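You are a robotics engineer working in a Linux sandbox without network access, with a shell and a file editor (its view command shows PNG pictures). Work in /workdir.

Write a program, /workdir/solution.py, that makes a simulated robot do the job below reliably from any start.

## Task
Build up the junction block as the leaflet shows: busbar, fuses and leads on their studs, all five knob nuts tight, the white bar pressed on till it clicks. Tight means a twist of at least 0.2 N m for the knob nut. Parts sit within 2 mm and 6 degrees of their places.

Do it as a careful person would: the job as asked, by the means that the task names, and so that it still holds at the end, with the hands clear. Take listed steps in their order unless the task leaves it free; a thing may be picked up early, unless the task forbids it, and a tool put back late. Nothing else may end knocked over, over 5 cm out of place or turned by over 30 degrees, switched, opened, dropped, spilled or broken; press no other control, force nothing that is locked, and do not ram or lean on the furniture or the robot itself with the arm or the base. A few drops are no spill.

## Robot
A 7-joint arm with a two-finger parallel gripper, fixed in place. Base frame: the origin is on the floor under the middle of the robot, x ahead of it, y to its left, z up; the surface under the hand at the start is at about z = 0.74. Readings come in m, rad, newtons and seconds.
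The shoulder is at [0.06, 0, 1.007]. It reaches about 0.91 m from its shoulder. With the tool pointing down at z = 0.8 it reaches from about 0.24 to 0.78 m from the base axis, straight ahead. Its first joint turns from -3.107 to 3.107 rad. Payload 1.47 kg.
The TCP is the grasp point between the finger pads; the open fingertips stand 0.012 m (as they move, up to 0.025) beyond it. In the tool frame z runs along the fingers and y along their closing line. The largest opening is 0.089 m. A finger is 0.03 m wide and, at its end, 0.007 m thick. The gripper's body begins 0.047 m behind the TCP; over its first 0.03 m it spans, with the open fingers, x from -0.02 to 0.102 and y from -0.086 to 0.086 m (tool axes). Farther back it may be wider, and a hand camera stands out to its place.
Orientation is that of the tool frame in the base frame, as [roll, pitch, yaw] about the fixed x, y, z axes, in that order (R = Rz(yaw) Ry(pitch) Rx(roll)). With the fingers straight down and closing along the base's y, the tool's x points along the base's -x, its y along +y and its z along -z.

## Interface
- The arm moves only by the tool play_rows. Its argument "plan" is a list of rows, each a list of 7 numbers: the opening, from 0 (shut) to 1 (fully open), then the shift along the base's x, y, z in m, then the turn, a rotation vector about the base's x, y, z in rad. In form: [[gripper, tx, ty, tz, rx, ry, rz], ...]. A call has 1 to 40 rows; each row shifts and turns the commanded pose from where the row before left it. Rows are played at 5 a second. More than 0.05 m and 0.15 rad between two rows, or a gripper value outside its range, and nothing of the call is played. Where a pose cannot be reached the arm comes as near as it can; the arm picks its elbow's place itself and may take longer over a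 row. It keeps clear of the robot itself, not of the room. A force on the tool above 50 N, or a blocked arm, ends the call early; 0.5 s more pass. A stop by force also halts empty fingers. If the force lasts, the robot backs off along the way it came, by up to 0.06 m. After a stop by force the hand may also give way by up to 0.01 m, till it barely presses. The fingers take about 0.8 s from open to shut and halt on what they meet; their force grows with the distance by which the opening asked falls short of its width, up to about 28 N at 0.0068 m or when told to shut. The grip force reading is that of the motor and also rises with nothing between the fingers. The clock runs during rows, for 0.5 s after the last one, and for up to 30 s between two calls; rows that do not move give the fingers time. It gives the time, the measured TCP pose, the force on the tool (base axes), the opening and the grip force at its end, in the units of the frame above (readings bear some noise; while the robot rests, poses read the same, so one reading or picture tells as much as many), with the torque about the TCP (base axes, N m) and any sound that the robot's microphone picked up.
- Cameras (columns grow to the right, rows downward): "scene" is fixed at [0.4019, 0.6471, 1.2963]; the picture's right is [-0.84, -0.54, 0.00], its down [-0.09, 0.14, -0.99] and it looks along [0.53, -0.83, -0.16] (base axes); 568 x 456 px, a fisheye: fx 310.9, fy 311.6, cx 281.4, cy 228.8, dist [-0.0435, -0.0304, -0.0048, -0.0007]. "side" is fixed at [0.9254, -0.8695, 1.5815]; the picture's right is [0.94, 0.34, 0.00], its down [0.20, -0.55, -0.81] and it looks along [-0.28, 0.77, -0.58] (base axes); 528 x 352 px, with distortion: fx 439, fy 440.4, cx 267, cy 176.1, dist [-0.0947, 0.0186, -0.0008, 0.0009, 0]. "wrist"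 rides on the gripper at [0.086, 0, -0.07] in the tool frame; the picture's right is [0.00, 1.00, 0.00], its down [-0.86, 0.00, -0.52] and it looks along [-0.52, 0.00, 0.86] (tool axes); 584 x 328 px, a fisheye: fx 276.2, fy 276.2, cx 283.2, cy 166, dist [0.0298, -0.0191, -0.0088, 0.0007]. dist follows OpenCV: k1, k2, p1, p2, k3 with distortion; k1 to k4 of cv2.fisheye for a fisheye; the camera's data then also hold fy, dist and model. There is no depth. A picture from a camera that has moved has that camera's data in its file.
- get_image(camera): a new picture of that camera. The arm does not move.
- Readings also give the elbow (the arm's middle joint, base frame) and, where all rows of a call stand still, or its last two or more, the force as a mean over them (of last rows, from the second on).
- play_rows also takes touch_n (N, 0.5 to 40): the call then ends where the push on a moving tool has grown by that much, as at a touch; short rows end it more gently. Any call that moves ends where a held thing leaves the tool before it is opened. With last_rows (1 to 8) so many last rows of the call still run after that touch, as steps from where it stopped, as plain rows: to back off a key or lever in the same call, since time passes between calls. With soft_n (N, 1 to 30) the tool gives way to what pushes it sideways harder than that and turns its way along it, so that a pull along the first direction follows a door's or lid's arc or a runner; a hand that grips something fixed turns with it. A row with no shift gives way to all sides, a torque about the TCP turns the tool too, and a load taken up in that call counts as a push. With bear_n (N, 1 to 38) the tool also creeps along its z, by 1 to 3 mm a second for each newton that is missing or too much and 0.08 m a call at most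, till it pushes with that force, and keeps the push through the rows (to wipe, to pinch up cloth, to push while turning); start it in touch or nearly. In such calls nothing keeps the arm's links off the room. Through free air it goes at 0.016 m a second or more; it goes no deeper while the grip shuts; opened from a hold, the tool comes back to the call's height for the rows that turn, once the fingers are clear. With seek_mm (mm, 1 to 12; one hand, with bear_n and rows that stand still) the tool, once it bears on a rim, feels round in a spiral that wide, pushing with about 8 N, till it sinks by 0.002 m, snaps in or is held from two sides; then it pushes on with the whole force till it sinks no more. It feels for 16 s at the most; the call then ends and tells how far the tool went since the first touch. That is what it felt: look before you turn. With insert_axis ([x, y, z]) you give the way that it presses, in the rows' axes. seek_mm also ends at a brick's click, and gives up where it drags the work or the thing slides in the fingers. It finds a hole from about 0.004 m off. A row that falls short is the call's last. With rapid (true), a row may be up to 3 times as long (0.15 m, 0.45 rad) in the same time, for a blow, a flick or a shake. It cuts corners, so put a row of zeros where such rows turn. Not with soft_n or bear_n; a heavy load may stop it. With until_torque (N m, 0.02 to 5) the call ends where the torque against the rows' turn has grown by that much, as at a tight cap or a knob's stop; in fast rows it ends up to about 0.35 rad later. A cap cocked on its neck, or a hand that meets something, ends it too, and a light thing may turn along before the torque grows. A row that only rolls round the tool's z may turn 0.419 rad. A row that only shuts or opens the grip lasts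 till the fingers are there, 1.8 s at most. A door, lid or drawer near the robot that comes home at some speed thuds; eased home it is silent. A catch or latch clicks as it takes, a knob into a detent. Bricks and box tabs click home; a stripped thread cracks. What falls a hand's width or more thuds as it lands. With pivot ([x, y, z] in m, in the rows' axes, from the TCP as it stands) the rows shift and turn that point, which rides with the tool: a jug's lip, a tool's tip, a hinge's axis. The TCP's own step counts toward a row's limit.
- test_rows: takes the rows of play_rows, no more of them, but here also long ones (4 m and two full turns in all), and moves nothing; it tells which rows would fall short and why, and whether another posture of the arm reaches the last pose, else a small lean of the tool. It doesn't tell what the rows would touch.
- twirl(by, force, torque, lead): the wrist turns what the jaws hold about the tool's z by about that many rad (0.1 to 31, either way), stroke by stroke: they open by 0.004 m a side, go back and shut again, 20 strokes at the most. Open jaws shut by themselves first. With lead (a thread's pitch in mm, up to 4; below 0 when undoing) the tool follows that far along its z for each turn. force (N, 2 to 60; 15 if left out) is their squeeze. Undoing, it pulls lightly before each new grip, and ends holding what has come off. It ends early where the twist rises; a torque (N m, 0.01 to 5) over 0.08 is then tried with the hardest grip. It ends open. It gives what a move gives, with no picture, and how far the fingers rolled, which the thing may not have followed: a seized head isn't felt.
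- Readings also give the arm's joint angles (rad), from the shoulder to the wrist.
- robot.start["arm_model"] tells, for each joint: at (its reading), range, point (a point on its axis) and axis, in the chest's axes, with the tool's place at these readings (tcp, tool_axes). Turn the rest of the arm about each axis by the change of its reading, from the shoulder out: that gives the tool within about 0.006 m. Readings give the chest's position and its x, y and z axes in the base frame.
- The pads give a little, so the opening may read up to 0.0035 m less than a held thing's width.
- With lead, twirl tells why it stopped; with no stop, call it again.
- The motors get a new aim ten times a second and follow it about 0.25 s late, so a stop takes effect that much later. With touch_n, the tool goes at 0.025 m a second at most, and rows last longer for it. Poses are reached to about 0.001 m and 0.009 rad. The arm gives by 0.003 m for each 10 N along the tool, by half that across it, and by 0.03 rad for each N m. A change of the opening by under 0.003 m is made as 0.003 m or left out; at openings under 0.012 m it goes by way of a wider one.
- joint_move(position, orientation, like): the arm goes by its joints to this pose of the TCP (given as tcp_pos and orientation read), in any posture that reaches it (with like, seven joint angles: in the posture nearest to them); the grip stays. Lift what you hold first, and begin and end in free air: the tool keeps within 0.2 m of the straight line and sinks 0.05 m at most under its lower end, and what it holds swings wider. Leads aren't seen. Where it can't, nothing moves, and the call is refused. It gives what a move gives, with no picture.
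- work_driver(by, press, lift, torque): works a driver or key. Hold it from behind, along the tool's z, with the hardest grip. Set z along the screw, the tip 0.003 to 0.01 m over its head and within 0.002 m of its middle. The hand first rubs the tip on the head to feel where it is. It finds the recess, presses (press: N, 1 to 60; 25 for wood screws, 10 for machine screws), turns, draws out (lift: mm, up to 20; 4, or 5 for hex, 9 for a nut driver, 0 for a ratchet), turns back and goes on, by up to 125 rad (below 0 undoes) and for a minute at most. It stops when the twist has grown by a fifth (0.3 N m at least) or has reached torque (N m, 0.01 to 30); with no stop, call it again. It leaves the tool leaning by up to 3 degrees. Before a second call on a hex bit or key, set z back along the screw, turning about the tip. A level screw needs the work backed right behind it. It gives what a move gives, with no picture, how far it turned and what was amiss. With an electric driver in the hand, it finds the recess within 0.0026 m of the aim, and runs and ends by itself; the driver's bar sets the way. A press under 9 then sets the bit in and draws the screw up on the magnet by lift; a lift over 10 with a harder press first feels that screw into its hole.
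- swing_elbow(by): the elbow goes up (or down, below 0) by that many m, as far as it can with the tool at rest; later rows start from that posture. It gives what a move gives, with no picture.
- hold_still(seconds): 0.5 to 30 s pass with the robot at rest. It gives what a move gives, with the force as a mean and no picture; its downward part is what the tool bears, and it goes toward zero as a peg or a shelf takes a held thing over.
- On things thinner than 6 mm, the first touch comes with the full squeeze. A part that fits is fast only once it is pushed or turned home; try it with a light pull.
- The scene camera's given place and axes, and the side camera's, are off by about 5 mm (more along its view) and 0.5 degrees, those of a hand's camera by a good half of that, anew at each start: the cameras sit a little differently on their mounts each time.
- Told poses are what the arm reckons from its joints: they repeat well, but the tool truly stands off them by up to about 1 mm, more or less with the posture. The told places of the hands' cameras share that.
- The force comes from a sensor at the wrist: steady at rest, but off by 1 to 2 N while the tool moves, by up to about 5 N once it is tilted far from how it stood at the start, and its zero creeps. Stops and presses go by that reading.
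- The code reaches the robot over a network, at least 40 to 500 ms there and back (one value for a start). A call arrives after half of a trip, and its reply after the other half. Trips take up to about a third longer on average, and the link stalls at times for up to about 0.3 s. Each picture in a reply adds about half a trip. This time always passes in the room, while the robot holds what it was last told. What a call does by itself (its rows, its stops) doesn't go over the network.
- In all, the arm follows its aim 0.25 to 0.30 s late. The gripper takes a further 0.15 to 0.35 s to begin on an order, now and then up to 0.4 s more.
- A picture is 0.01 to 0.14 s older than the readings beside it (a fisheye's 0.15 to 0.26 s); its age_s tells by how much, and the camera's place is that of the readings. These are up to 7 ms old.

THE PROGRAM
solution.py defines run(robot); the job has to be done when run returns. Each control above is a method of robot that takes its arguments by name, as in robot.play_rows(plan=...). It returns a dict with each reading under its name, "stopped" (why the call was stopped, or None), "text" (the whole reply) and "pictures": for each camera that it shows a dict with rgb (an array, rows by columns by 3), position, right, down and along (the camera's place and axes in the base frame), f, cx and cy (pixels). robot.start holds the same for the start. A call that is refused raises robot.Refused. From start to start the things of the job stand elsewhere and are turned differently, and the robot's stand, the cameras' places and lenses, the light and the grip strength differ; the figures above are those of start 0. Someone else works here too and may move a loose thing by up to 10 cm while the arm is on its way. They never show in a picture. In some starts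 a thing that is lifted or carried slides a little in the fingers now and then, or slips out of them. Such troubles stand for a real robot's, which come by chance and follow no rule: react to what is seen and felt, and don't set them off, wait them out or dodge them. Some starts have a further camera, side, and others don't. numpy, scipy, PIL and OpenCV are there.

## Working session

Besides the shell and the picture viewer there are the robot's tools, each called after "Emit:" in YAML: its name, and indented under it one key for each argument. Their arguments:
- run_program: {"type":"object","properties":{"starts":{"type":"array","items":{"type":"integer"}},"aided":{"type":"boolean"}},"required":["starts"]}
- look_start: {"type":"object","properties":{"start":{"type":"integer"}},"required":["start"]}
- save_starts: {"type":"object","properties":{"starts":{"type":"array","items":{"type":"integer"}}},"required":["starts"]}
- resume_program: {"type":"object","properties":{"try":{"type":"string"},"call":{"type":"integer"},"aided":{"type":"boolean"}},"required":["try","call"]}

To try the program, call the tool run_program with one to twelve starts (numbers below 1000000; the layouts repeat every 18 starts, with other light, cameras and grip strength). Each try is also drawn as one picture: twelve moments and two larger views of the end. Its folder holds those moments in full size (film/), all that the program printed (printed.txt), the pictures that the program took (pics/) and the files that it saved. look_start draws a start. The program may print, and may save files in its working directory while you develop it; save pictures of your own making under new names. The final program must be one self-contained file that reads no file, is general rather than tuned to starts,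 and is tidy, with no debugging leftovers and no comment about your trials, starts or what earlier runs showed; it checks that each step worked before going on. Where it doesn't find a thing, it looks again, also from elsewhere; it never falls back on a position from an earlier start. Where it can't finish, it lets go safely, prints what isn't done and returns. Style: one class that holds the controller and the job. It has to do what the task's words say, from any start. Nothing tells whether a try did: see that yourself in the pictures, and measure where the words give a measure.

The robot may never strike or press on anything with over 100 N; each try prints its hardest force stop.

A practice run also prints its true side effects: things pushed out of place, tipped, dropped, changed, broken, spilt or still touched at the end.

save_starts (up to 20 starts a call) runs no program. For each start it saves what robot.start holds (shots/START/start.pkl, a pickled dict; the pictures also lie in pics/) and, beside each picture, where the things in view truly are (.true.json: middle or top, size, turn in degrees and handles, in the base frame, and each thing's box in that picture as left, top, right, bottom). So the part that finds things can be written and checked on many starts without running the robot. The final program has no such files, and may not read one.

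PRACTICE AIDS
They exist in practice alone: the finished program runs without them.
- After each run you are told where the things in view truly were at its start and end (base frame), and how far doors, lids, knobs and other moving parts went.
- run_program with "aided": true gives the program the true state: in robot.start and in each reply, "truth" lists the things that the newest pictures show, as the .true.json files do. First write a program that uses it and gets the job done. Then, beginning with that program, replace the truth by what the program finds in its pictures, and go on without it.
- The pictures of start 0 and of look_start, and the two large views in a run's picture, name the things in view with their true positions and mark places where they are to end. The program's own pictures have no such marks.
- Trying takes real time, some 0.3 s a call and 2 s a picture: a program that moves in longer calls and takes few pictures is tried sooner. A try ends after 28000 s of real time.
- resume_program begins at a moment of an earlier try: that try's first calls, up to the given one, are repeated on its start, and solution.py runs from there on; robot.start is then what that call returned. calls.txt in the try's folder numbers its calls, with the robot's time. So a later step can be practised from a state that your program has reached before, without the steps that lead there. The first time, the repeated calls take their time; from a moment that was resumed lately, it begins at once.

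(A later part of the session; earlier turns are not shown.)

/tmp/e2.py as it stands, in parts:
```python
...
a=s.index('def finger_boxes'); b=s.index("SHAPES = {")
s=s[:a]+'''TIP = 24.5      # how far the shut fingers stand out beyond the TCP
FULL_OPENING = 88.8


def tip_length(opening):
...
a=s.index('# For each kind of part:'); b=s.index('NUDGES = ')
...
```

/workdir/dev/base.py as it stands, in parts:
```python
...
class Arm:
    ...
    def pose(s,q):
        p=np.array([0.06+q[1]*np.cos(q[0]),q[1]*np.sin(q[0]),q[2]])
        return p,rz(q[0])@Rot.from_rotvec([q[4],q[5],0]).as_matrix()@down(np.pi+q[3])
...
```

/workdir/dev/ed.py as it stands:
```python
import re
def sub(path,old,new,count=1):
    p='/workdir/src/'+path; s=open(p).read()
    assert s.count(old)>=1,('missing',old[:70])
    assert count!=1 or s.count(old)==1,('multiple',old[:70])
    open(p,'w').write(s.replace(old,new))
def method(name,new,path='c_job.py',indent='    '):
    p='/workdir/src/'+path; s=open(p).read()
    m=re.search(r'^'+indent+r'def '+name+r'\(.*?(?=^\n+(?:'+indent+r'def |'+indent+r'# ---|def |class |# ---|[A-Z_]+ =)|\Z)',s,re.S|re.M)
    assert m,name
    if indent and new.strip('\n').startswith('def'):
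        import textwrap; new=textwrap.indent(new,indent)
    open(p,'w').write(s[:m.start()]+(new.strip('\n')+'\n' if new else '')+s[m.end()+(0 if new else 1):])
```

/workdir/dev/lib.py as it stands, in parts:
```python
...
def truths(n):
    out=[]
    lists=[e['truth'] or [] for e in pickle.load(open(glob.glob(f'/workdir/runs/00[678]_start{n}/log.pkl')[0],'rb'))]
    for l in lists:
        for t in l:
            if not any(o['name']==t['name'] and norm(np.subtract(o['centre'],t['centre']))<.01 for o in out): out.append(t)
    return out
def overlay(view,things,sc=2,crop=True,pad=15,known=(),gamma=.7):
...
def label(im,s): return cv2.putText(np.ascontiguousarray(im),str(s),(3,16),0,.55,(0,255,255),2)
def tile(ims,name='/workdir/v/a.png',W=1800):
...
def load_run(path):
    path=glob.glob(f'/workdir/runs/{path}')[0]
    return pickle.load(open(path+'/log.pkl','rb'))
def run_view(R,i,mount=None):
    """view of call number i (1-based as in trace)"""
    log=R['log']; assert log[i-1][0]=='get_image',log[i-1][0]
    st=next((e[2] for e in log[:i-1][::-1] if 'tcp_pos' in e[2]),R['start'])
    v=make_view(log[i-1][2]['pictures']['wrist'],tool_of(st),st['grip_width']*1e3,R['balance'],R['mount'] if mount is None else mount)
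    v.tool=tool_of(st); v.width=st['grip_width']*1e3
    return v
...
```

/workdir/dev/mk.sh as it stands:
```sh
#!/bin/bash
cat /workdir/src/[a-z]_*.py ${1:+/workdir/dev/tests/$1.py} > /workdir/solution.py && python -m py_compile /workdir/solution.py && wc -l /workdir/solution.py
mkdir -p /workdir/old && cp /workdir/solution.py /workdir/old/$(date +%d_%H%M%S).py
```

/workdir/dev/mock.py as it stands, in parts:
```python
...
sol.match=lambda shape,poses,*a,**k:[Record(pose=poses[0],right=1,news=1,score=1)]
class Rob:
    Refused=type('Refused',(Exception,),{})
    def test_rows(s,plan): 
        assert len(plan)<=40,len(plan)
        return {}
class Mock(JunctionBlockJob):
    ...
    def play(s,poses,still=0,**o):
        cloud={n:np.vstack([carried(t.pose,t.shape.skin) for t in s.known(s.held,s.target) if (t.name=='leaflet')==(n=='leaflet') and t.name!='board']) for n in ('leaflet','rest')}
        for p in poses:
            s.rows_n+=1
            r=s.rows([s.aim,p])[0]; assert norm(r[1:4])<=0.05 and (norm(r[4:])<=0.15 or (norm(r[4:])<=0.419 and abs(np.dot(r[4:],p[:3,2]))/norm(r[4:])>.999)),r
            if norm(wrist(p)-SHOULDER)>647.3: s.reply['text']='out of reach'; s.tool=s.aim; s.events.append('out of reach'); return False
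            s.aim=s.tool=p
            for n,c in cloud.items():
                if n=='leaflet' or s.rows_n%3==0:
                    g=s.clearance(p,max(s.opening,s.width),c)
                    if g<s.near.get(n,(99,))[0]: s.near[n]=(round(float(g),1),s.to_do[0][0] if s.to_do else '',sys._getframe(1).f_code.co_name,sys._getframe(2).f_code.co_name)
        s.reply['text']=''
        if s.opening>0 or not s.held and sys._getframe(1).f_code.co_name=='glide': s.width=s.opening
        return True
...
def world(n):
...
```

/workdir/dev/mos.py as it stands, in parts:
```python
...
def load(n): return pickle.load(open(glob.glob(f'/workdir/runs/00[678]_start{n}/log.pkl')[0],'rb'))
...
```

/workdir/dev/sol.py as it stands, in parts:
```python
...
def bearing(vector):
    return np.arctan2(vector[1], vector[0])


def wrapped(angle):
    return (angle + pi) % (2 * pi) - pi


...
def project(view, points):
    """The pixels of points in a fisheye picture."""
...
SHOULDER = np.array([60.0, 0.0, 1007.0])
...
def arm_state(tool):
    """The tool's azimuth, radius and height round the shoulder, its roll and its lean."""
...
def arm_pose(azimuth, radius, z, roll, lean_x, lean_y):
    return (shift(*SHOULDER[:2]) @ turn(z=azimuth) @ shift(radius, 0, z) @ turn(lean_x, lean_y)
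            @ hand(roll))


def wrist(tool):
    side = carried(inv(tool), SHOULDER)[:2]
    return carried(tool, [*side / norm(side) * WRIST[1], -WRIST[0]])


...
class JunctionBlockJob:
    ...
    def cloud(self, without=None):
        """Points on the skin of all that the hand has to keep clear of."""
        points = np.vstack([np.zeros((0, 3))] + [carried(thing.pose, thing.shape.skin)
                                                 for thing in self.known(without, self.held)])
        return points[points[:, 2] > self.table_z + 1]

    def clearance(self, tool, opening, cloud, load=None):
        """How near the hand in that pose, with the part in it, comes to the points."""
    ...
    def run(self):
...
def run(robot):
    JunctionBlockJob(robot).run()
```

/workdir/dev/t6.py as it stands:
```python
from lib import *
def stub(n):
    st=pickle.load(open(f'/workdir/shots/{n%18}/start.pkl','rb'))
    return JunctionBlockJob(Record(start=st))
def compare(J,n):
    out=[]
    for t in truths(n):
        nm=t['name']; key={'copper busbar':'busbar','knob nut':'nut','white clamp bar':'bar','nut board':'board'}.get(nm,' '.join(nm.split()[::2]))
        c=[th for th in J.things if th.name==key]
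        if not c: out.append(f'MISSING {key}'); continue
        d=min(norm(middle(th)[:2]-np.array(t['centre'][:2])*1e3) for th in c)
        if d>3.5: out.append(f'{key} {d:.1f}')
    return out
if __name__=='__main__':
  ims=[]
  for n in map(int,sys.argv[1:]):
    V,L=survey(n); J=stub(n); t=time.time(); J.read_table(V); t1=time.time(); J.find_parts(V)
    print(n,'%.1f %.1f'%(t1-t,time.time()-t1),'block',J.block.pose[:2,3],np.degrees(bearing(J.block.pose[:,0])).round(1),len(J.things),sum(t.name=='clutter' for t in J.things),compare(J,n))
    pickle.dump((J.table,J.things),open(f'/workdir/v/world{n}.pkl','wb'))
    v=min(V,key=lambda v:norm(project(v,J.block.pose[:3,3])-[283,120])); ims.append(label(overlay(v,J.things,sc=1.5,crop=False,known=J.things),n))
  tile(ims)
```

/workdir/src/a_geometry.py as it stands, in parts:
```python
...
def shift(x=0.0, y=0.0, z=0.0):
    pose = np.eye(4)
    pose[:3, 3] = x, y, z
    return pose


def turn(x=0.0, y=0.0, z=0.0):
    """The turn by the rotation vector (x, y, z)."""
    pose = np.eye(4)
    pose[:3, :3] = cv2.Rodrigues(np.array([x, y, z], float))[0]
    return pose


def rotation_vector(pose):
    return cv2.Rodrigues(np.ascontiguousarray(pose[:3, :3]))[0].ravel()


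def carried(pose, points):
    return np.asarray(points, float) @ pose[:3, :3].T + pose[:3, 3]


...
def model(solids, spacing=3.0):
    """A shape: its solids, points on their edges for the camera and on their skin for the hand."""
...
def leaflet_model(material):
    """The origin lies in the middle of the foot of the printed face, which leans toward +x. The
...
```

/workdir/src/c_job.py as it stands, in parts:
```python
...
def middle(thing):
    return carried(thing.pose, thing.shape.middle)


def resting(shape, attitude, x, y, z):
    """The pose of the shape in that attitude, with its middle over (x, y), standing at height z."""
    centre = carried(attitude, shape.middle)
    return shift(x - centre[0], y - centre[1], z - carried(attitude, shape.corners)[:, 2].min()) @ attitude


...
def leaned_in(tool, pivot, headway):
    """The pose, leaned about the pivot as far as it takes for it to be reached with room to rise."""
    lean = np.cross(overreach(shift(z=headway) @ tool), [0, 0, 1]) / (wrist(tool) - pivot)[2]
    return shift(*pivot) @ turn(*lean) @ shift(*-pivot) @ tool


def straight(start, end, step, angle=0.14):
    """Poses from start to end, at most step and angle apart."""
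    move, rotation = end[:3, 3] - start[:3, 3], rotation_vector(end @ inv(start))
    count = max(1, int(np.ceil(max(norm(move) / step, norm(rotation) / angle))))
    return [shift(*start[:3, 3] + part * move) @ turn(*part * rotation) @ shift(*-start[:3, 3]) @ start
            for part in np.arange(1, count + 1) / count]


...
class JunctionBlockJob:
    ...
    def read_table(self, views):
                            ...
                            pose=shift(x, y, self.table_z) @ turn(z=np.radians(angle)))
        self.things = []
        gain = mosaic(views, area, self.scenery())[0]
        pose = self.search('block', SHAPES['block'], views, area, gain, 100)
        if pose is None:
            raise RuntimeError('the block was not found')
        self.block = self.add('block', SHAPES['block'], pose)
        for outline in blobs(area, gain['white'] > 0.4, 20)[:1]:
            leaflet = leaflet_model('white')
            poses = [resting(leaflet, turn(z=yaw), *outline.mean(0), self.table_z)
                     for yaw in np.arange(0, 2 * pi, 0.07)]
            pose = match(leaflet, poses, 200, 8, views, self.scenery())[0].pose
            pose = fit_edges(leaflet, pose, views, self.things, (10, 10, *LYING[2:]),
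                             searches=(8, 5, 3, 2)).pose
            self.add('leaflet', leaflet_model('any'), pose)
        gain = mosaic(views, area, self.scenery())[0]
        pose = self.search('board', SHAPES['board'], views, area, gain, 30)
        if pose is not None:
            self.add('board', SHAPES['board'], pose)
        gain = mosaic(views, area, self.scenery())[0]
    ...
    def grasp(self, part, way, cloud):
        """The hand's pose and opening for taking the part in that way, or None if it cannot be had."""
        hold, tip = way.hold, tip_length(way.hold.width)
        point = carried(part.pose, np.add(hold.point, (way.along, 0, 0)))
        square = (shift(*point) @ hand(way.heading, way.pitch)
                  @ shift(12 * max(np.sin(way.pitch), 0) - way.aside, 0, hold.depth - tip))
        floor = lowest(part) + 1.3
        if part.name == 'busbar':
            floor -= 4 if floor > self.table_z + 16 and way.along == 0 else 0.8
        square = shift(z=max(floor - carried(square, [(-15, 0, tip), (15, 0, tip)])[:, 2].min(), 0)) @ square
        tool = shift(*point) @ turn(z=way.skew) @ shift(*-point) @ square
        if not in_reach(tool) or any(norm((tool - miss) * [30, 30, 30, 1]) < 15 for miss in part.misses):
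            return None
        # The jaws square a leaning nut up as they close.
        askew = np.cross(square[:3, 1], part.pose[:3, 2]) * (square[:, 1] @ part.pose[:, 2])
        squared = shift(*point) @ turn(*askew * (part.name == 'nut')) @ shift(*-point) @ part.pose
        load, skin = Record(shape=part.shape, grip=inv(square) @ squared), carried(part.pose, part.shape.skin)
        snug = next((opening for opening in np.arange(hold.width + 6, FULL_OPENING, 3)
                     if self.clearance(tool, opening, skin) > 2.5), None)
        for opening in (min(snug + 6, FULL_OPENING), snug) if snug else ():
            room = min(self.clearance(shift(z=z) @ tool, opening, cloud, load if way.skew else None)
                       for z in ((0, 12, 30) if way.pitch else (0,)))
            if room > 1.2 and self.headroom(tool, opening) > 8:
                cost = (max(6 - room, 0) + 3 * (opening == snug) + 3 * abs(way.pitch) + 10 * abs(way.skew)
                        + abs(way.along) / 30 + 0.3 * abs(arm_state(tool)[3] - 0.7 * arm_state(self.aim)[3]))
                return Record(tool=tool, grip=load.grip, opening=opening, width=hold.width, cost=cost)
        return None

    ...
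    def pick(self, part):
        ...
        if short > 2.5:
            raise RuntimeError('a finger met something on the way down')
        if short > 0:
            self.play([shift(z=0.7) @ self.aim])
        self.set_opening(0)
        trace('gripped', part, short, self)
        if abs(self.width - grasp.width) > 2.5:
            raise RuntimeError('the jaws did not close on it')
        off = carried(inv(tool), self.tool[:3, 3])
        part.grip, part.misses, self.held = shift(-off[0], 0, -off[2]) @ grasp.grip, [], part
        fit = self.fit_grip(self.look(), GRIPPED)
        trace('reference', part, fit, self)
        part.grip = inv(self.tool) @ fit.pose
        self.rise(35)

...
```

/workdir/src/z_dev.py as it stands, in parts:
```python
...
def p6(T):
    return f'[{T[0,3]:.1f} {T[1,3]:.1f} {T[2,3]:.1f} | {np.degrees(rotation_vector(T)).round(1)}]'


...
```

```bash
cd /workdir/runs; d=$(ls -d 0* | tail -1); echo $d; grep -v -E "test_rows|hover| wipe " $d/trace.txt | sed -E 's/sup .* news [0-9.]+//' | cut -c1-170 | head -30
```

```text
031_start6
#6 t=449 identify bar at [649.  252.8 748.1] yaw -172 tilt 90.0 list 90  [(90, 2.68), (0, 2.29)] TRUE [-0.   0.2 -0.1] tilt 90
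#12 t=459 gripped short 0.0 F=[0.1 0.3 0.4] Tz=0.01 w=13.9 
#13 t=459 reference [-0.1 0.4 -0.0 | [-0.  -0.   0.2]] 0.69  w=13.9 TRUE [ 0.6 -0.8  0.1] tilt 90
#17 t=470 down short -0.1 F=[-1.   0.   0.7] Tz=-0.06 w=13.9 [  0.51 639.67 767.2   -1.24   0.3   -0.87]
#22 t=480 unwind [0.953, 0.585, -0.522, 2.014, 2.241, 0.557, -0.721] [0.534, -0.138, -0.03, 1.899, -0.003, 1.377, 0.003] F=[0.2 0.1 0.3] Tz=0.01 w=18.9
#28 t=487 identify bar at [629.4 322.8 747.1] yaw 137 tilt 0.0 list 0  [(0, 2.63), (90, 2.52)] TRUE [-0.4  1.2 -0.1] tilt 0
#34 t=495 gripped short 0.0 F=[0.2 0.2 0.1] Tz=0.03 w=16.0 
#35 t=495 reference [0.2 0.6 -0.0 | [ 0.  -0.  -0.1]] 0.64  w=16.0 TRUE [-0.1 -0.1  0.1] tilt 0
#39 t=502 inspect [0.0 -0.0 0.0 | [0. 0. 0.]] 0.73 [0.5 -0.0 0.5 | [0. 0. 0.]] 0.82 px 0.0 w=16.0 TRUE [-0.2 -0.6  1.5] tilt 0
#41 t=505 thread short 2.1 block [0.43 0.33] sup 0.52 off [0.24 0.07 2.07] F=[-0.2  0.4  0.6] Tz=0.02 w=16.0
#47 t=516 !! play_rows  ['heard: snap'] [0.4601, -0.0009, 0.8379] 0.0
#48 t=518 press 24  snap [0.51 0.05 0.4 ] F=[-0.8 -0.2  2.4] Tz=0.01 w=0.0  []
#51 t=521 seated bar [0.0 -0.4 0.0 | [-0. -0.  0.]] sup 0.88 right 0.98
cpu 6.527974432 table 740.1 mount [-1.4 -0.1 0.9 | [ 0.1 -0.2  0.1]] block [595.3 -0.9 740.1 | [ 0.  0. -0.]]
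```

```bash
cd /workdir/dev; python - <<'E'
from ed import *
C='c_job.py'
sub(C,"""        off = carried(inv(tool), self.tool[:3, 3])
""","""        if part.name == 'bar' and abs(self.width - grasp.width) > 1:     # it lies on its other face
            grasp.grip = grasp.grip @ about(part.shape.middle, turn(x=pi / 2))
        off = carried(inv(tool), self.tool[:3, 3])
""")
sub('a_geometry.py','''def rotation_vector(pose):''','''def about(point, rotation):
    return shift(*point) @ rotation @ shift(*-point)


def rotation_vector(pose):''')
sub(C,"return shift(*pivot) @ turn(*lean) @ shift(*-pivot) @ tool","return about(pivot, turn(*lean)) @ tool")
sub(C,"tool = shift(*point) @ turn(z=way.skew) @ shift(*-point) @ square","tool = about(point, turn(z=way.skew)) @ square")
sub(C,"squared = shift(*point) @ turn(*askew * (part.name == 'nut')) @ shift(*-point) @ part.pose","squared = about(point, turn(*askew)) @ part.pose if part.name == 'nut' else part.pose")
sub(C,"""    return [shift(*start[:3, 3] + part * move) @ turn(*part * rotation) @ shift(*-start[:3, 3]) @ start
""","""    return [shift(*part * move) @ about(start[:3, 3], turn(*part * rotation)) @ start
""")
s=open('mock.py').read()
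s=s.replace("""        cloud={n:np.vstack([carried(t.pose,t.shape.skin) for t""","""        cloud={n:np.vstack([carried(t.pose,BARE if t.name=='leaflet' else t.shape.skin) for t""")
s=s.replace("class Rob:","BARE=model(leaflet_model('any').solids,6.).skin\nclass Rob:")
s=s.replace("and t.name!='board'])","and t.name!='board' and not (t.done and sys._getframe(1).f_code.co_name=='lower')])") if 0 else s
open('mock.py','w').write(s)
E
(OMP_NUM_THREADS=1 python mock.py 0 1 4 5 6 > /tmp/m1 2>&1 & OMP_NUM_THREADS=1 python mock.py 0 2 8 13 14 > /tmp/m2 2>&1; wait); cat /tmp/m1 /tmp/m2 | cut -c1-260
```

```text
1 OK picks 15 {'rest': (0.0, 'busbar', 'lower', 'lower'), 'leaflet': (15.3, 'nut', 'glide', 'travel')} {} 27s
4 OK picks 17 {'leaflet': (0.0, 'busbar', 'glide', 'travel'), 'rest': (0.0, 'busbar', 'lower', 'lower')} {} 34s
5 OK picks 19 {'leaflet': (0.0, 'nut', 'glide', 'travel'), 'rest': (0.0, 'busbar', 'lower', 'lower')} {} 57s
6 OK picks 12 {'rest': (0.0, 'busbar', 'lower', 'lower'), 'leaflet': (8.1, 'bar', 'glide', 'travel')} {} 49s
2 OK picks 15 {'rest': (1.5, 'busbar', 'lower', 'lower'), 'leaflet': (16.6, 'blue lead', 'lower', 'lower')} {} 32s
8 OK picks 19 {'rest': (0.0, 'busbar', 'lower', 'lower'), 'leaflet': (18.1, 'blue fuse', 'glide', 'travel')} {} 123s
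13 OK picks 16 {'rest': (0.0, 'busbar', 'lower', 'lower'), 'leaflet': (12.9, 'nut', 'lower', 'lower')} {} 24s
14 OK picks 15 {'rest': (1.5, 'busbar', 'lower', 'lower'), 'leaflet': (18.2, 'nut', 'lower', 'lower')} {} 29s
```

```bash
cd /workdir/dev; cat > m3.py <<'E'
from mock import *
class M(Mock):
    def glide(s,goal,way=None):
        lf=[t for t in s.things if t.name=='leaflet'][0]; c=carried(lf.pose,BARE)
        if way:
            g=np.array([s.clearance(p,max(s.opening,s.width),c) for p in way])
            if g.min()<6:
                k=g.argmin(); pts=carried(inv(way[k]),c); 
                print(s.to_do[0][0],sys._getframe(2).f_code.co_name,'n',len(way),'k',k,g.round(0).astype(int),'\n  from',arm_state(s.aim),'at',arm_state(way[k]),'to',arm_state(goal),'wrist gap',norm(c-wrist(way[k]),axis=1).min()-55,'open',s.opening,s.width)
        Mock.glide(s,goal,way)
for n in map(int,sys.argv[1:]):
    J=M(*world(n%18),np.random.default_rng(n),0); sol.print=lambda *a:None; J.take_stock=lambda:None; J.run()
E
(OMP_NUM_THREADS=1 python m3.py 4 > /tmp/m1 2>&1 & OMP_NUM_THREADS=1 python m3.py 5 > /tmp/m2 2>&1; wait); cat /tmp/m1 /tmp/m2 | cut -c1-260
```

```text
busbar pick n 13 k 12 [87 77 67 57 49 41 34 29 26 21 17 11  4] 
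  from [ -0.32 734.99 809.79   0.     0.    -0.9 ] at [ -0.41 774.13 805.03   0.99   0.46  -0.3 ] to [ -0.41 774.13 805.03   0.99   0.46  -0.3 ] wrist gap 140.0690946054944 open 40.0 88.8
busbar look_at n 17 k 8 [20 24 28 24 17 11  5  2  0  0  0  0  0  0  0  1  4] 
  from [ -0.65 715.73 806.21  -0.42  -0.25  -0.55] at [ -0.69 711.63 825.33   0.22   0.22  -0.56] to [ -0.74 707.54 829.46   0.87   0.69  -0.58] wrist gap 226.23965624467667 open 88.8 88.8
busbar pick n 37 k 32 [ 8 13 26 33 46 58 57 55 53 53 53 55 58 53 47 40 36 39 45 50 53 54 54 52 47 43 40 36 34 33 37 15  0  0  0  0  0] 
  from [ -0.74 707.54 829.46   0.87   0.69  -0.58] at [ -0.69 742.1  965.59  -2.16   0.43  -0.29] to [ -0.69 742.1  812.25  -2.16   0.43  -0.29] wrist gap 193.00020873813358 open 22.0 88.8
busbar put_down n 20 k 0 [  1   9  18  28  39  50  61  71  84 100 100 100 100 100 100 100 100 100 100 100] 
  from [ -0.69 742.1  812.25  -2.16   0.43  -0.29] at [ -0.69 742.1  826.69  -2.16   0.43  -0.29] to [ -1.27 518.87 811.69  -1.55  -1.05  -0.03] wrist gap 138.890935031233 open 0 16
busbar <genexpr> n 25 k 14 [100 100 100 100  65  44  21  11  11  13  17  20  12   7   5   5   8  13  22  33  45  60  98 100  98] 
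  from [ -1.06 629.68 815.    -1.3   -0.    -0.  ] at [ -0.79 648.9  830.     0.35  -0.     0.  ] to [ -0.62 661.25 822.7    1.41  -0.     0.  ] wrist gap 184.4444929296149 open 0 20
nut pick n 10 k 7 [12  8  5  4  3  1  1  0  0  0] 
  from [ -0.82 687.04 853.61  -2.38   0.     0.  ] at [ -0.8  700.13 865.5   -1.55   0.     0.  ] to [ -0.8  700.13 815.5   -1.55   0.     0.  ] wrist gap 152.0688585249432 open 38.6 88.8
nut look_at n 35 k 13 [28 33 39 35 33 34 34 34 36 27 16  7  1  0  0  0  0  5 12 14 12  9  2  0  0  0  0  3 17 28 37 38 33 28 23] 
  from [ -0.89 670.38 819.54   2.4    0.     0.  ] at [ -0.89 669.21 939.54   0.88   0.     0.  ] to [ -0.89 667.28 819.54  -1.6    0.     0.  ] wrist gap 219.33922836973318 open 88.8 88.8
nut pick n 3 k 2 [22 14  5] 
  from [ -0.89 667.28 819.54  -1.6    0.     0.  ] at [ -0.89 667.65 815.5   -1.2    0.     0.  ] to [ -0.89 667.65 815.5   -1.2    0.     0.  ] wrist gap 159.8859953244702 open 38.6 88.8
nut <genexpr> n 32 k 4 [ 29  34  19   3   0   0   0   0   0   5   8   2   0   0   1   4  10  19  30  44  58  92  81  70  68  69  74  92 100 100 100 100] 
  from [ -0.89 667.65 815.5   -1.2    0.     0.  ] at [ -0.86 666.97 895.5   -0.81  -0.     0.  ] to [ -0.62 661.25 842.2    2.43  -0.     0.  ] wrist gap 194.3686111546362 open 0 26.6
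yellow fuse look_at n 10 k 0 [  6  11  16  19  21 100 100 100 100 100] 
  from [  0.14 666.56 851.5   -0.14   0.     0.  ] at [  0.08 658.45 848.04  -0.13   0.     0.  ] to [ -0.44 585.44 816.86   0.     0.     0.  ] wrist gap 183.06758062659623 open 88.8 27
yellow fuse <genexpr> n 15 k 9 [100 100 100 100 100  33  18   8   2   0   2   8  17  31  31] 
  from [ -0.44 586.11 804.5    1.93  -0.    -0.  ] at [  0.07 658.61 834.5    0.38  -0.     0.  ] to [  0.3  690.82 829.5   -0.3   -0.     0.  ] wrist gap 176.56135200702292 open 0 19
nut look_at n 13 k 6 [39 42 51 36 20  7  0  0  0 12 29 25 21] 
  from [  0.23 658.54 851.5   -0.23   0.     0.  ] at [  0.08 657.17 899.54  -0.77   0.     0.  ] to [ -0.04 656.07 819.54  -1.2    0.     0.  ] wrist gap 207.17722992056048 open 88.8 21
nut look_at n 26 k 6 [25 29 34 26 15  3  0  4 11 13 16 16 14 12 12  3  0  2  9 19 31 37 38 33 28 23] 
  from [ -0.04 656.07 819.54  -1.2    0.     0.  ] at [ -0.04 656.51 939.54  -0.64   0.     0.  ] to [ -0.05 658.26 819.54   1.6    0.     0.  ] wrist gap 221.15226124506682 open 88.8 88.8
nut look_at n 33 k 13 [47 55 45 40 38 37 38 38 40 38 26 14  4  0  0  0  0  1  9 14 16  5  0  0  0  0  5 18 28 37 42 37 32] 
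  from [  0.   654.73 819.54   2.4    0.     0.  ] at [  0.   653.45 899.54   0.74   0.     0.  ] to [  0.01 651.63 819.54  -1.61   0.     0.  ] wrist gap 201.43427772836657 open 88.8 88.8
```

```bash
cd /workdir/dev; cat > m4.py <<'E'
from mock import *
S=leaflet_model('any').skin
print(len(S),S.min(0),S.max(0),len(BARE),BARE.min(0),BARE.max(0))
J=Mock(*world(5),np.random.default_rng(0),0)
lf=[t for t in J.things if t.name=='leaflet']; print(len(lf),p6(lf[0].pose),lf[0].shape.skin.max(0))
T=arm_pose(0,653.45,899.54,.74,0,0)
for c in (carried(lf[0].pose,BARE),carried(lf[0].pose,S),J.cloud()): print(J.clearance(T,88.8,c))
im=np.zeros((300,500,3),np.uint8)
for P,col in ((BARE,(255,255,255)),(S,(0,0,255))):
    for x,y,z in P: im[int(295-z),int(x+20)]=col
cv2.imwrite('/workdir/v/a.png',cv2.resize(im,None,fx=2,fy=2))
E
python m4.py
```

```text
7591 [   0.   -232.26    0.  ] [193.   232.26 280.9 ] 13290 [   0. -210.    0.] [193. 210. 265.]
1 [1046.44 136.99 740.00 | [ -0.    -0.   168.48]] [193.   232.26 280.9 ]
0.0
15.205054659133125
15.205054659133125
```

```bash
cd /workdir/dev; cat > t8.py <<'E'
from lib import *
ims=[]
for n in (36,39,40,41,42,44,45,48):
    R=load_run(f'024_start{n}'); lf=[t for t in R['state']['things'] if t.name=='leaflet'][0]
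    print(n,p6(lf.pose),'rel yaw',np.degrees(wrapped(bearing(lf.pose[:,0])-bearing(lf.pose[:3,3]-SHOULDER))).round())
    if n in (40,41,42,44):
        idx=[i+1 for i,e in enumerate(R['log']) if e[0]=='get_image'][:7]
        V=[run_view(R,i) for i in idx]; V.sort(key=lambda v:norm(project(v,carried(lf.pose,lf.shape.middle))-[283,166]))
        for v in (V[0],V[2]): ims.append(label(overlay(v,[lf],sc=1.5,crop=False),n))
tile(ims)
E
python t8.py
```

```text
36 [726.64 390.42 739.90 | [ 0.    0.   39.98]] rel yaw 10.0
39 [742.87 -503.24 739.90 | [  0.    -0.   -39.18]] rel yaw -3.0
40 [794.49 -638.17 739.70 | [ -0.     0.   129.15]] rel yaw 170.0
41 [1052.58 138.41 739.90 | [  0.    -0.   168.83]] rel yaw 161.0
42 [712.01 -27.10 739.40 | [0.  0.  4.9]] rel yaw 7.0
44 [711.37 -390.93 740.70 | [ -0.     0.   -47.63]] rel yaw -17.0
45 [672.59 -419.32 740.10 | [ -0.    -0.   -37.44]] rel yaw -3.0
48 [684.18 -446.82 739.70 | [  0.    -0.   -53.09]] rel yaw -17.0
```

View /workdir/v/a.png

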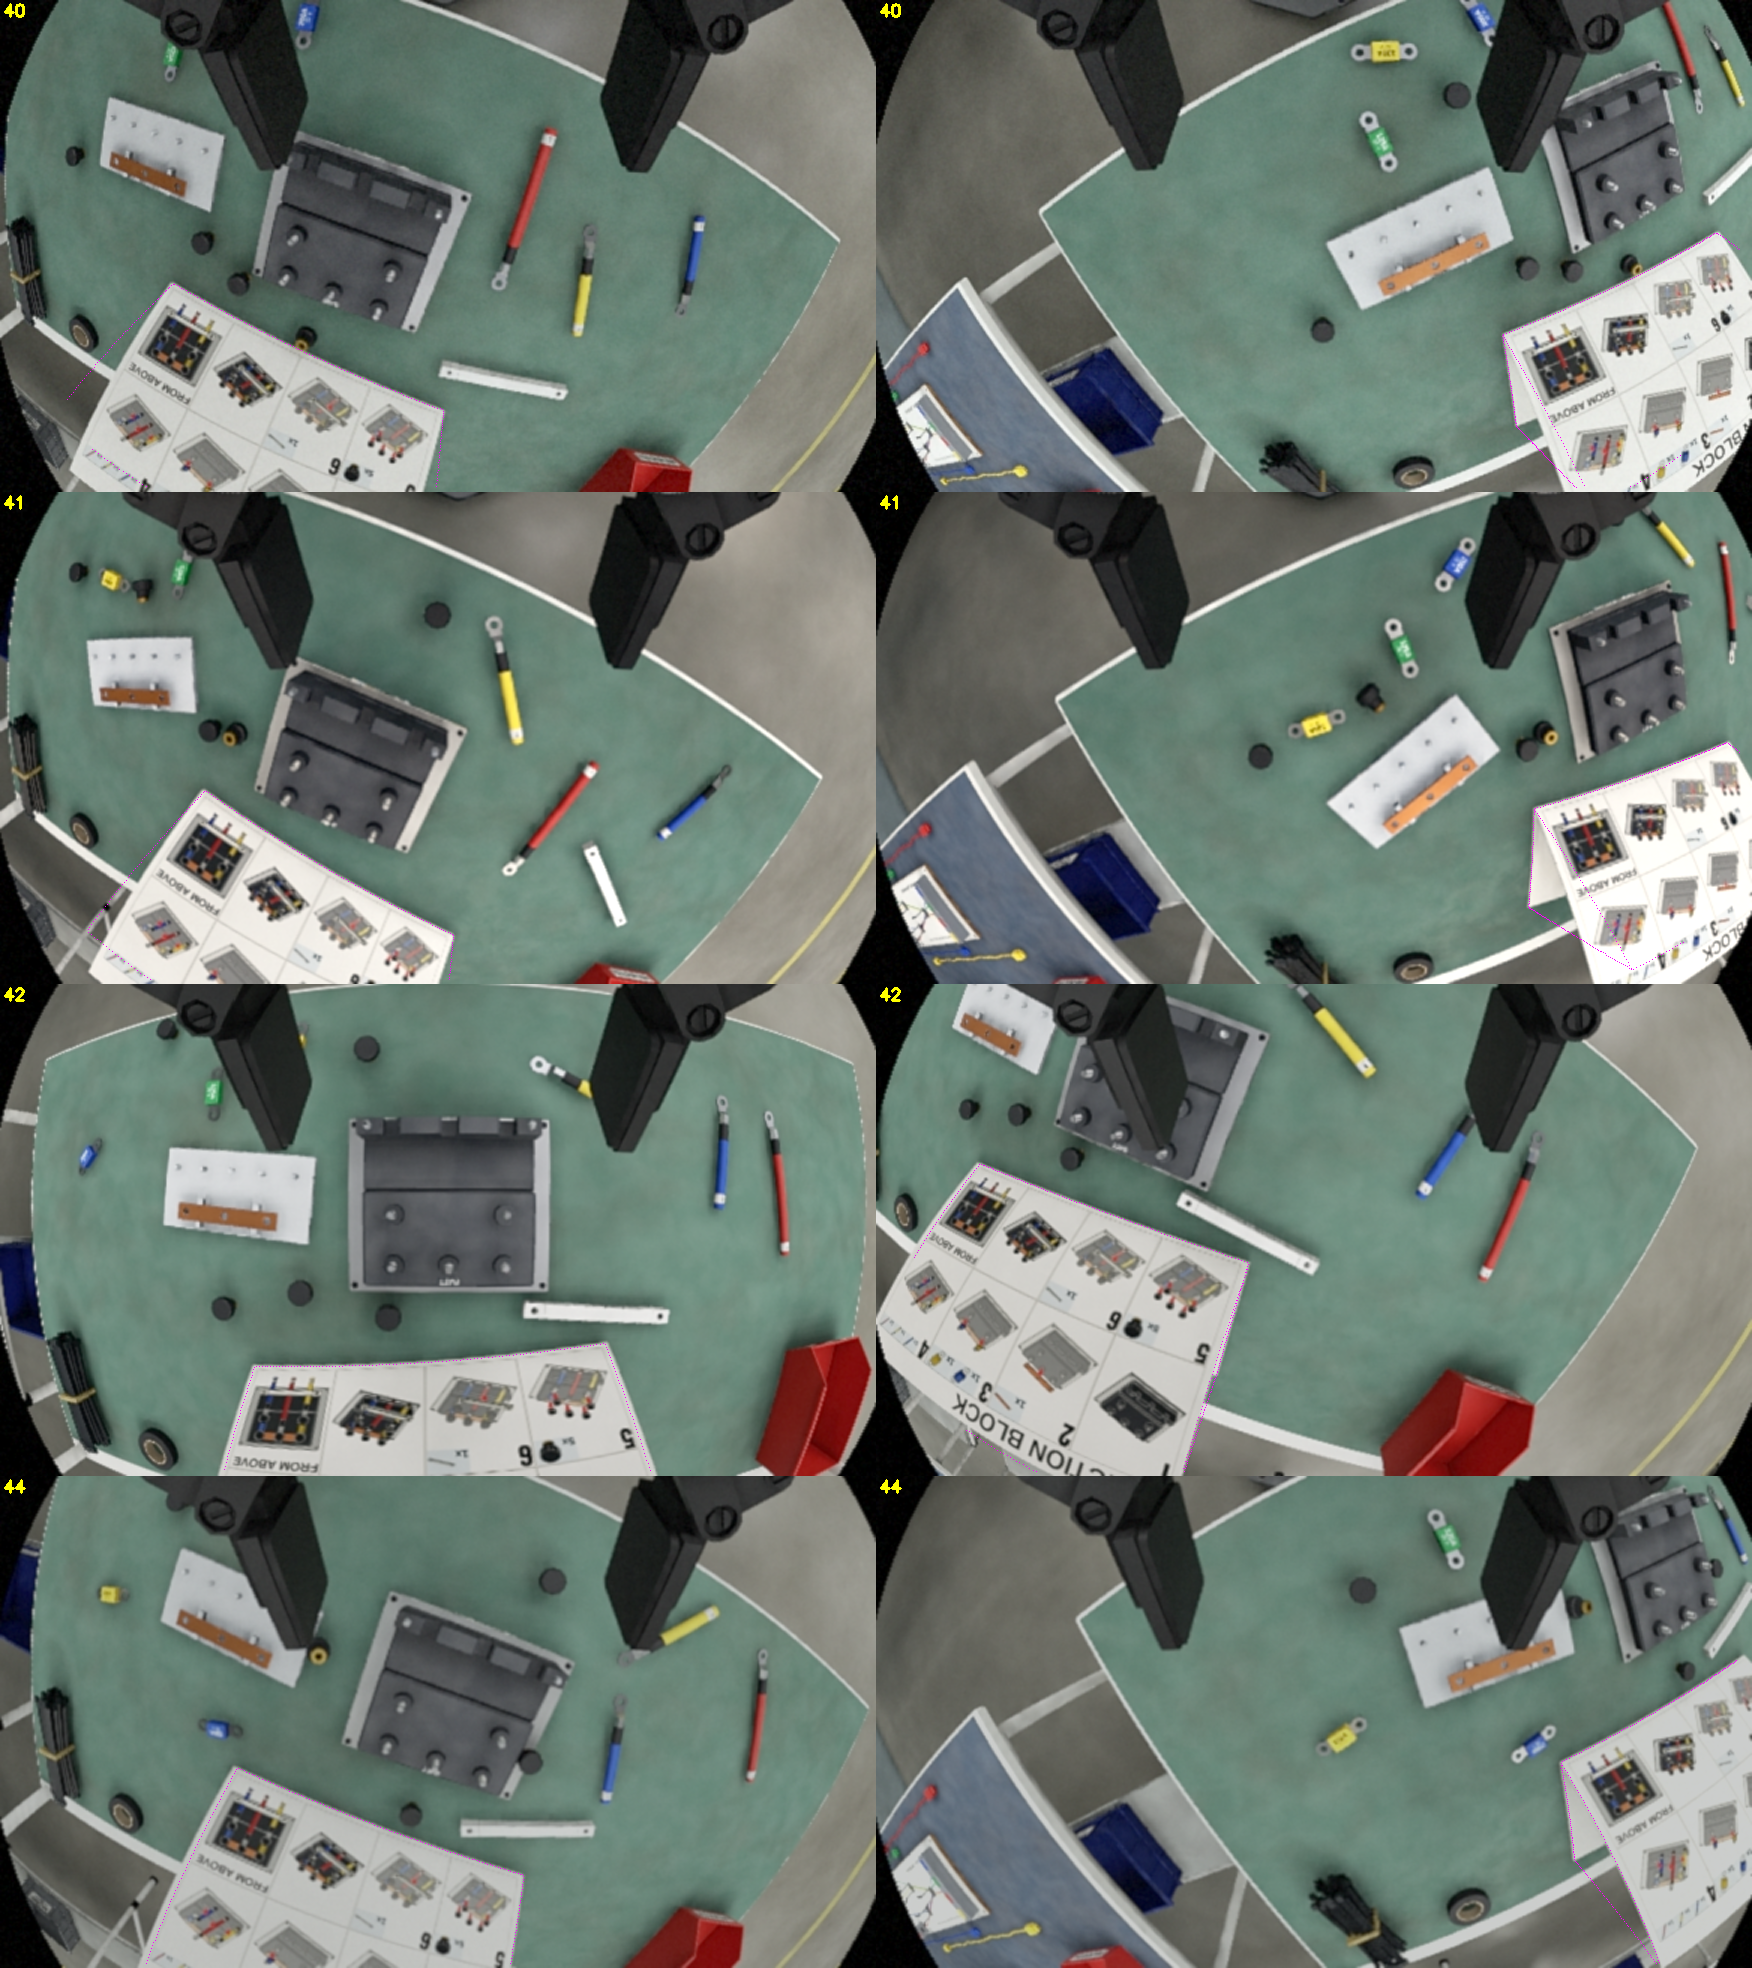

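```bash
cd /workdir/dev; python - <<'E'
from ed import *
C='c_job.py'
sub(C,"""            leaflet = leaflet_model('white')
            poses = [resting(leaflet, turn(z=yaw), *outline.mean(0), self.table_z)
                     for yaw in np.arange(0, 2 * pi, 0.07)]
""","""            leaflet, centre = leaflet_model('white'), outline.mean(0)
            poses = [resting(leaflet, turn(z=bearing(centre) + yaw), *centre, self.table_z)
                     for yaw in np.arange(-1.4, 1.4, 0.07)]
""")
E
(OMP_NUM_THREADS=1 python t6.py 18 19 20 21 22 23 24 25 26 > /tmp/m1 2>&1 & OMP_NUM_THREADS=1 python t6.py 27 28 29 30 31 32 33 34 35 > /tmp/m2 2>&1; wait); cat /tmp/m1 /tmp/m2 | cut -c1-200; python - <<'E'
from lib import *
for n in range(18,36):
    T,th=pickle.load(open(f'/workdir/v/world{n}.pkl','rb')); lf=[t for t in th if t.name=='leaflet'][0]; tr=[t for t in truths(n) if t['name']=='leaflet'][0]
    print(n,(middle(lf)[:2]-1e3*np.array(tr['centre'][:2])).round(0),round(np.degrees(wrapped(bearing(lf.pose[:,0]))-pi/2)-tr['yaw']),end='; ')
E
./mk.sh
```

```text
18 10.4 11.5 block [634.13 280.51] 45.4 19 3 ['blue lead 3.8']
19 9.1 8.0 block [ 562.66 -279.49] -44.9 19 3 []
20 9.7 9.6 block [ 565.81 -278.71] -44.9 19 3 ['busbar 3.6', 'red lead 4.9', 'yellow lead 4.0', 'blue lead 4.2', 'nut 4.3', 'nut 4.1', 'bar 3.9']
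21 9.6 8.7 block [ 601.87 -456.07] -44.8 17 1 ['busbar 4.3', 'yellow lead 4.9', 'blue lead 4.9', 'nut 3.9', 'bar 6.3']
22 8.6 9.4 block [ 599.92 -385.22] -45.0 19 3 ['nut 5.8', 'bar 4.4']
23 9.6 11.2 block [740.76 153.11] 0.1 18 3 ['red lead 4.6', 'nut 3.9', 'nut 135.8', 'nut 5.3', 'nut 4.6', 'bar 3.7']
24 9.6 11.6 block [595.63  -3.04] -0.2 19 3 ['nut 3.8']
25 9.7 8.5 block [ 594.89 -314.26] -45.2 19 3 ['yellow fuse 3.5', 'blue fuse 4.1', 'red lead 4.4', 'blue lead 3.7', 'nut 3.6']
26 9.8 11.3 block [ 629.57 -276.51] -45.4 19 3 ['blue fuse 4.1', 'red lead 6.4', 'nut 5.1', 'bar 5.8']
27 10.1 9.2 block [ 599.17 -314.89] -45.1 19 3 []
28 10.1 7.4 block [ 599.1  -316.39] -44.9 19 3 ['nut 5.7']
29 7.7 10.5 block [ 634.83 -275.97] -45.1 19 3 ['busbar 4.0', 'yellow fuse 4.0', 'blue fuse 4.5', 'red lead 4.0', 'blue lead 4.2', 'nut 4.3', 'nut 4.1', 'nut 5.3', 'nut 5.2', 'bar 4.3', 'green fuse 3.
30 9.4 9.9 block [ 522.29 -385.21] -45.0 19 3 ['busbar 3.9', 'yellow fuse 7.3', 'blue fuse 5.7', 'red lead 4.4', 'nut 5.1', 'nut 4.8', 'green fuse 4.9', 'board 5.6']
31 7.9 10.4 block [ 664.93 -243.03] -45.0 19 3 ['red lead 6.0', 'yellow lead 4.4', 'blue lead 5.9', 'nut 4.2', 'bar 3.5']
32 9.5 9.7 block [545.11 247.63] -0.2 19 3 ['nut 3.8', 'bar 4.1']
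33 9.2 10.2 block [ 599.62 -388.71] -45.0 19 3 ['yellow fuse 4.2', 'red lead 4.5', 'yellow lead 5.1', 'blue lead 4.6', 'nut 4.0', 'nut 7.3', 'nut 3.9', 'nut 8.4', 'bar 4.0', 'green fuse 3.8']
34 9.8 8.1 block [492.17 423.03] 45.0 18 3 ['busbar 6.0', 'red lead 4.9', 'yellow lead 7.1', 'blue lead 6.5', 'nut 72.6', 'nut 4.8', 'nut 3.6']
35 9.2 10.1 block [ 603.88 -242.29] -44.8 19 3 ['busbar 6.7', 'yellow fuse 5.2', 'blue fuse 5.6', 'red lead 8.5', 'yellow lead 7.0', 'blue lead 5.0', 'nut 3.8', 'nut 5.1', 'nut 4.8', 'nut 7.8', 'nut 7
1574 /workdir/solution.pyTraceback (most recent call last):
  File "<stdin>", line 3, in <module>
IndexError: list index out of range
```

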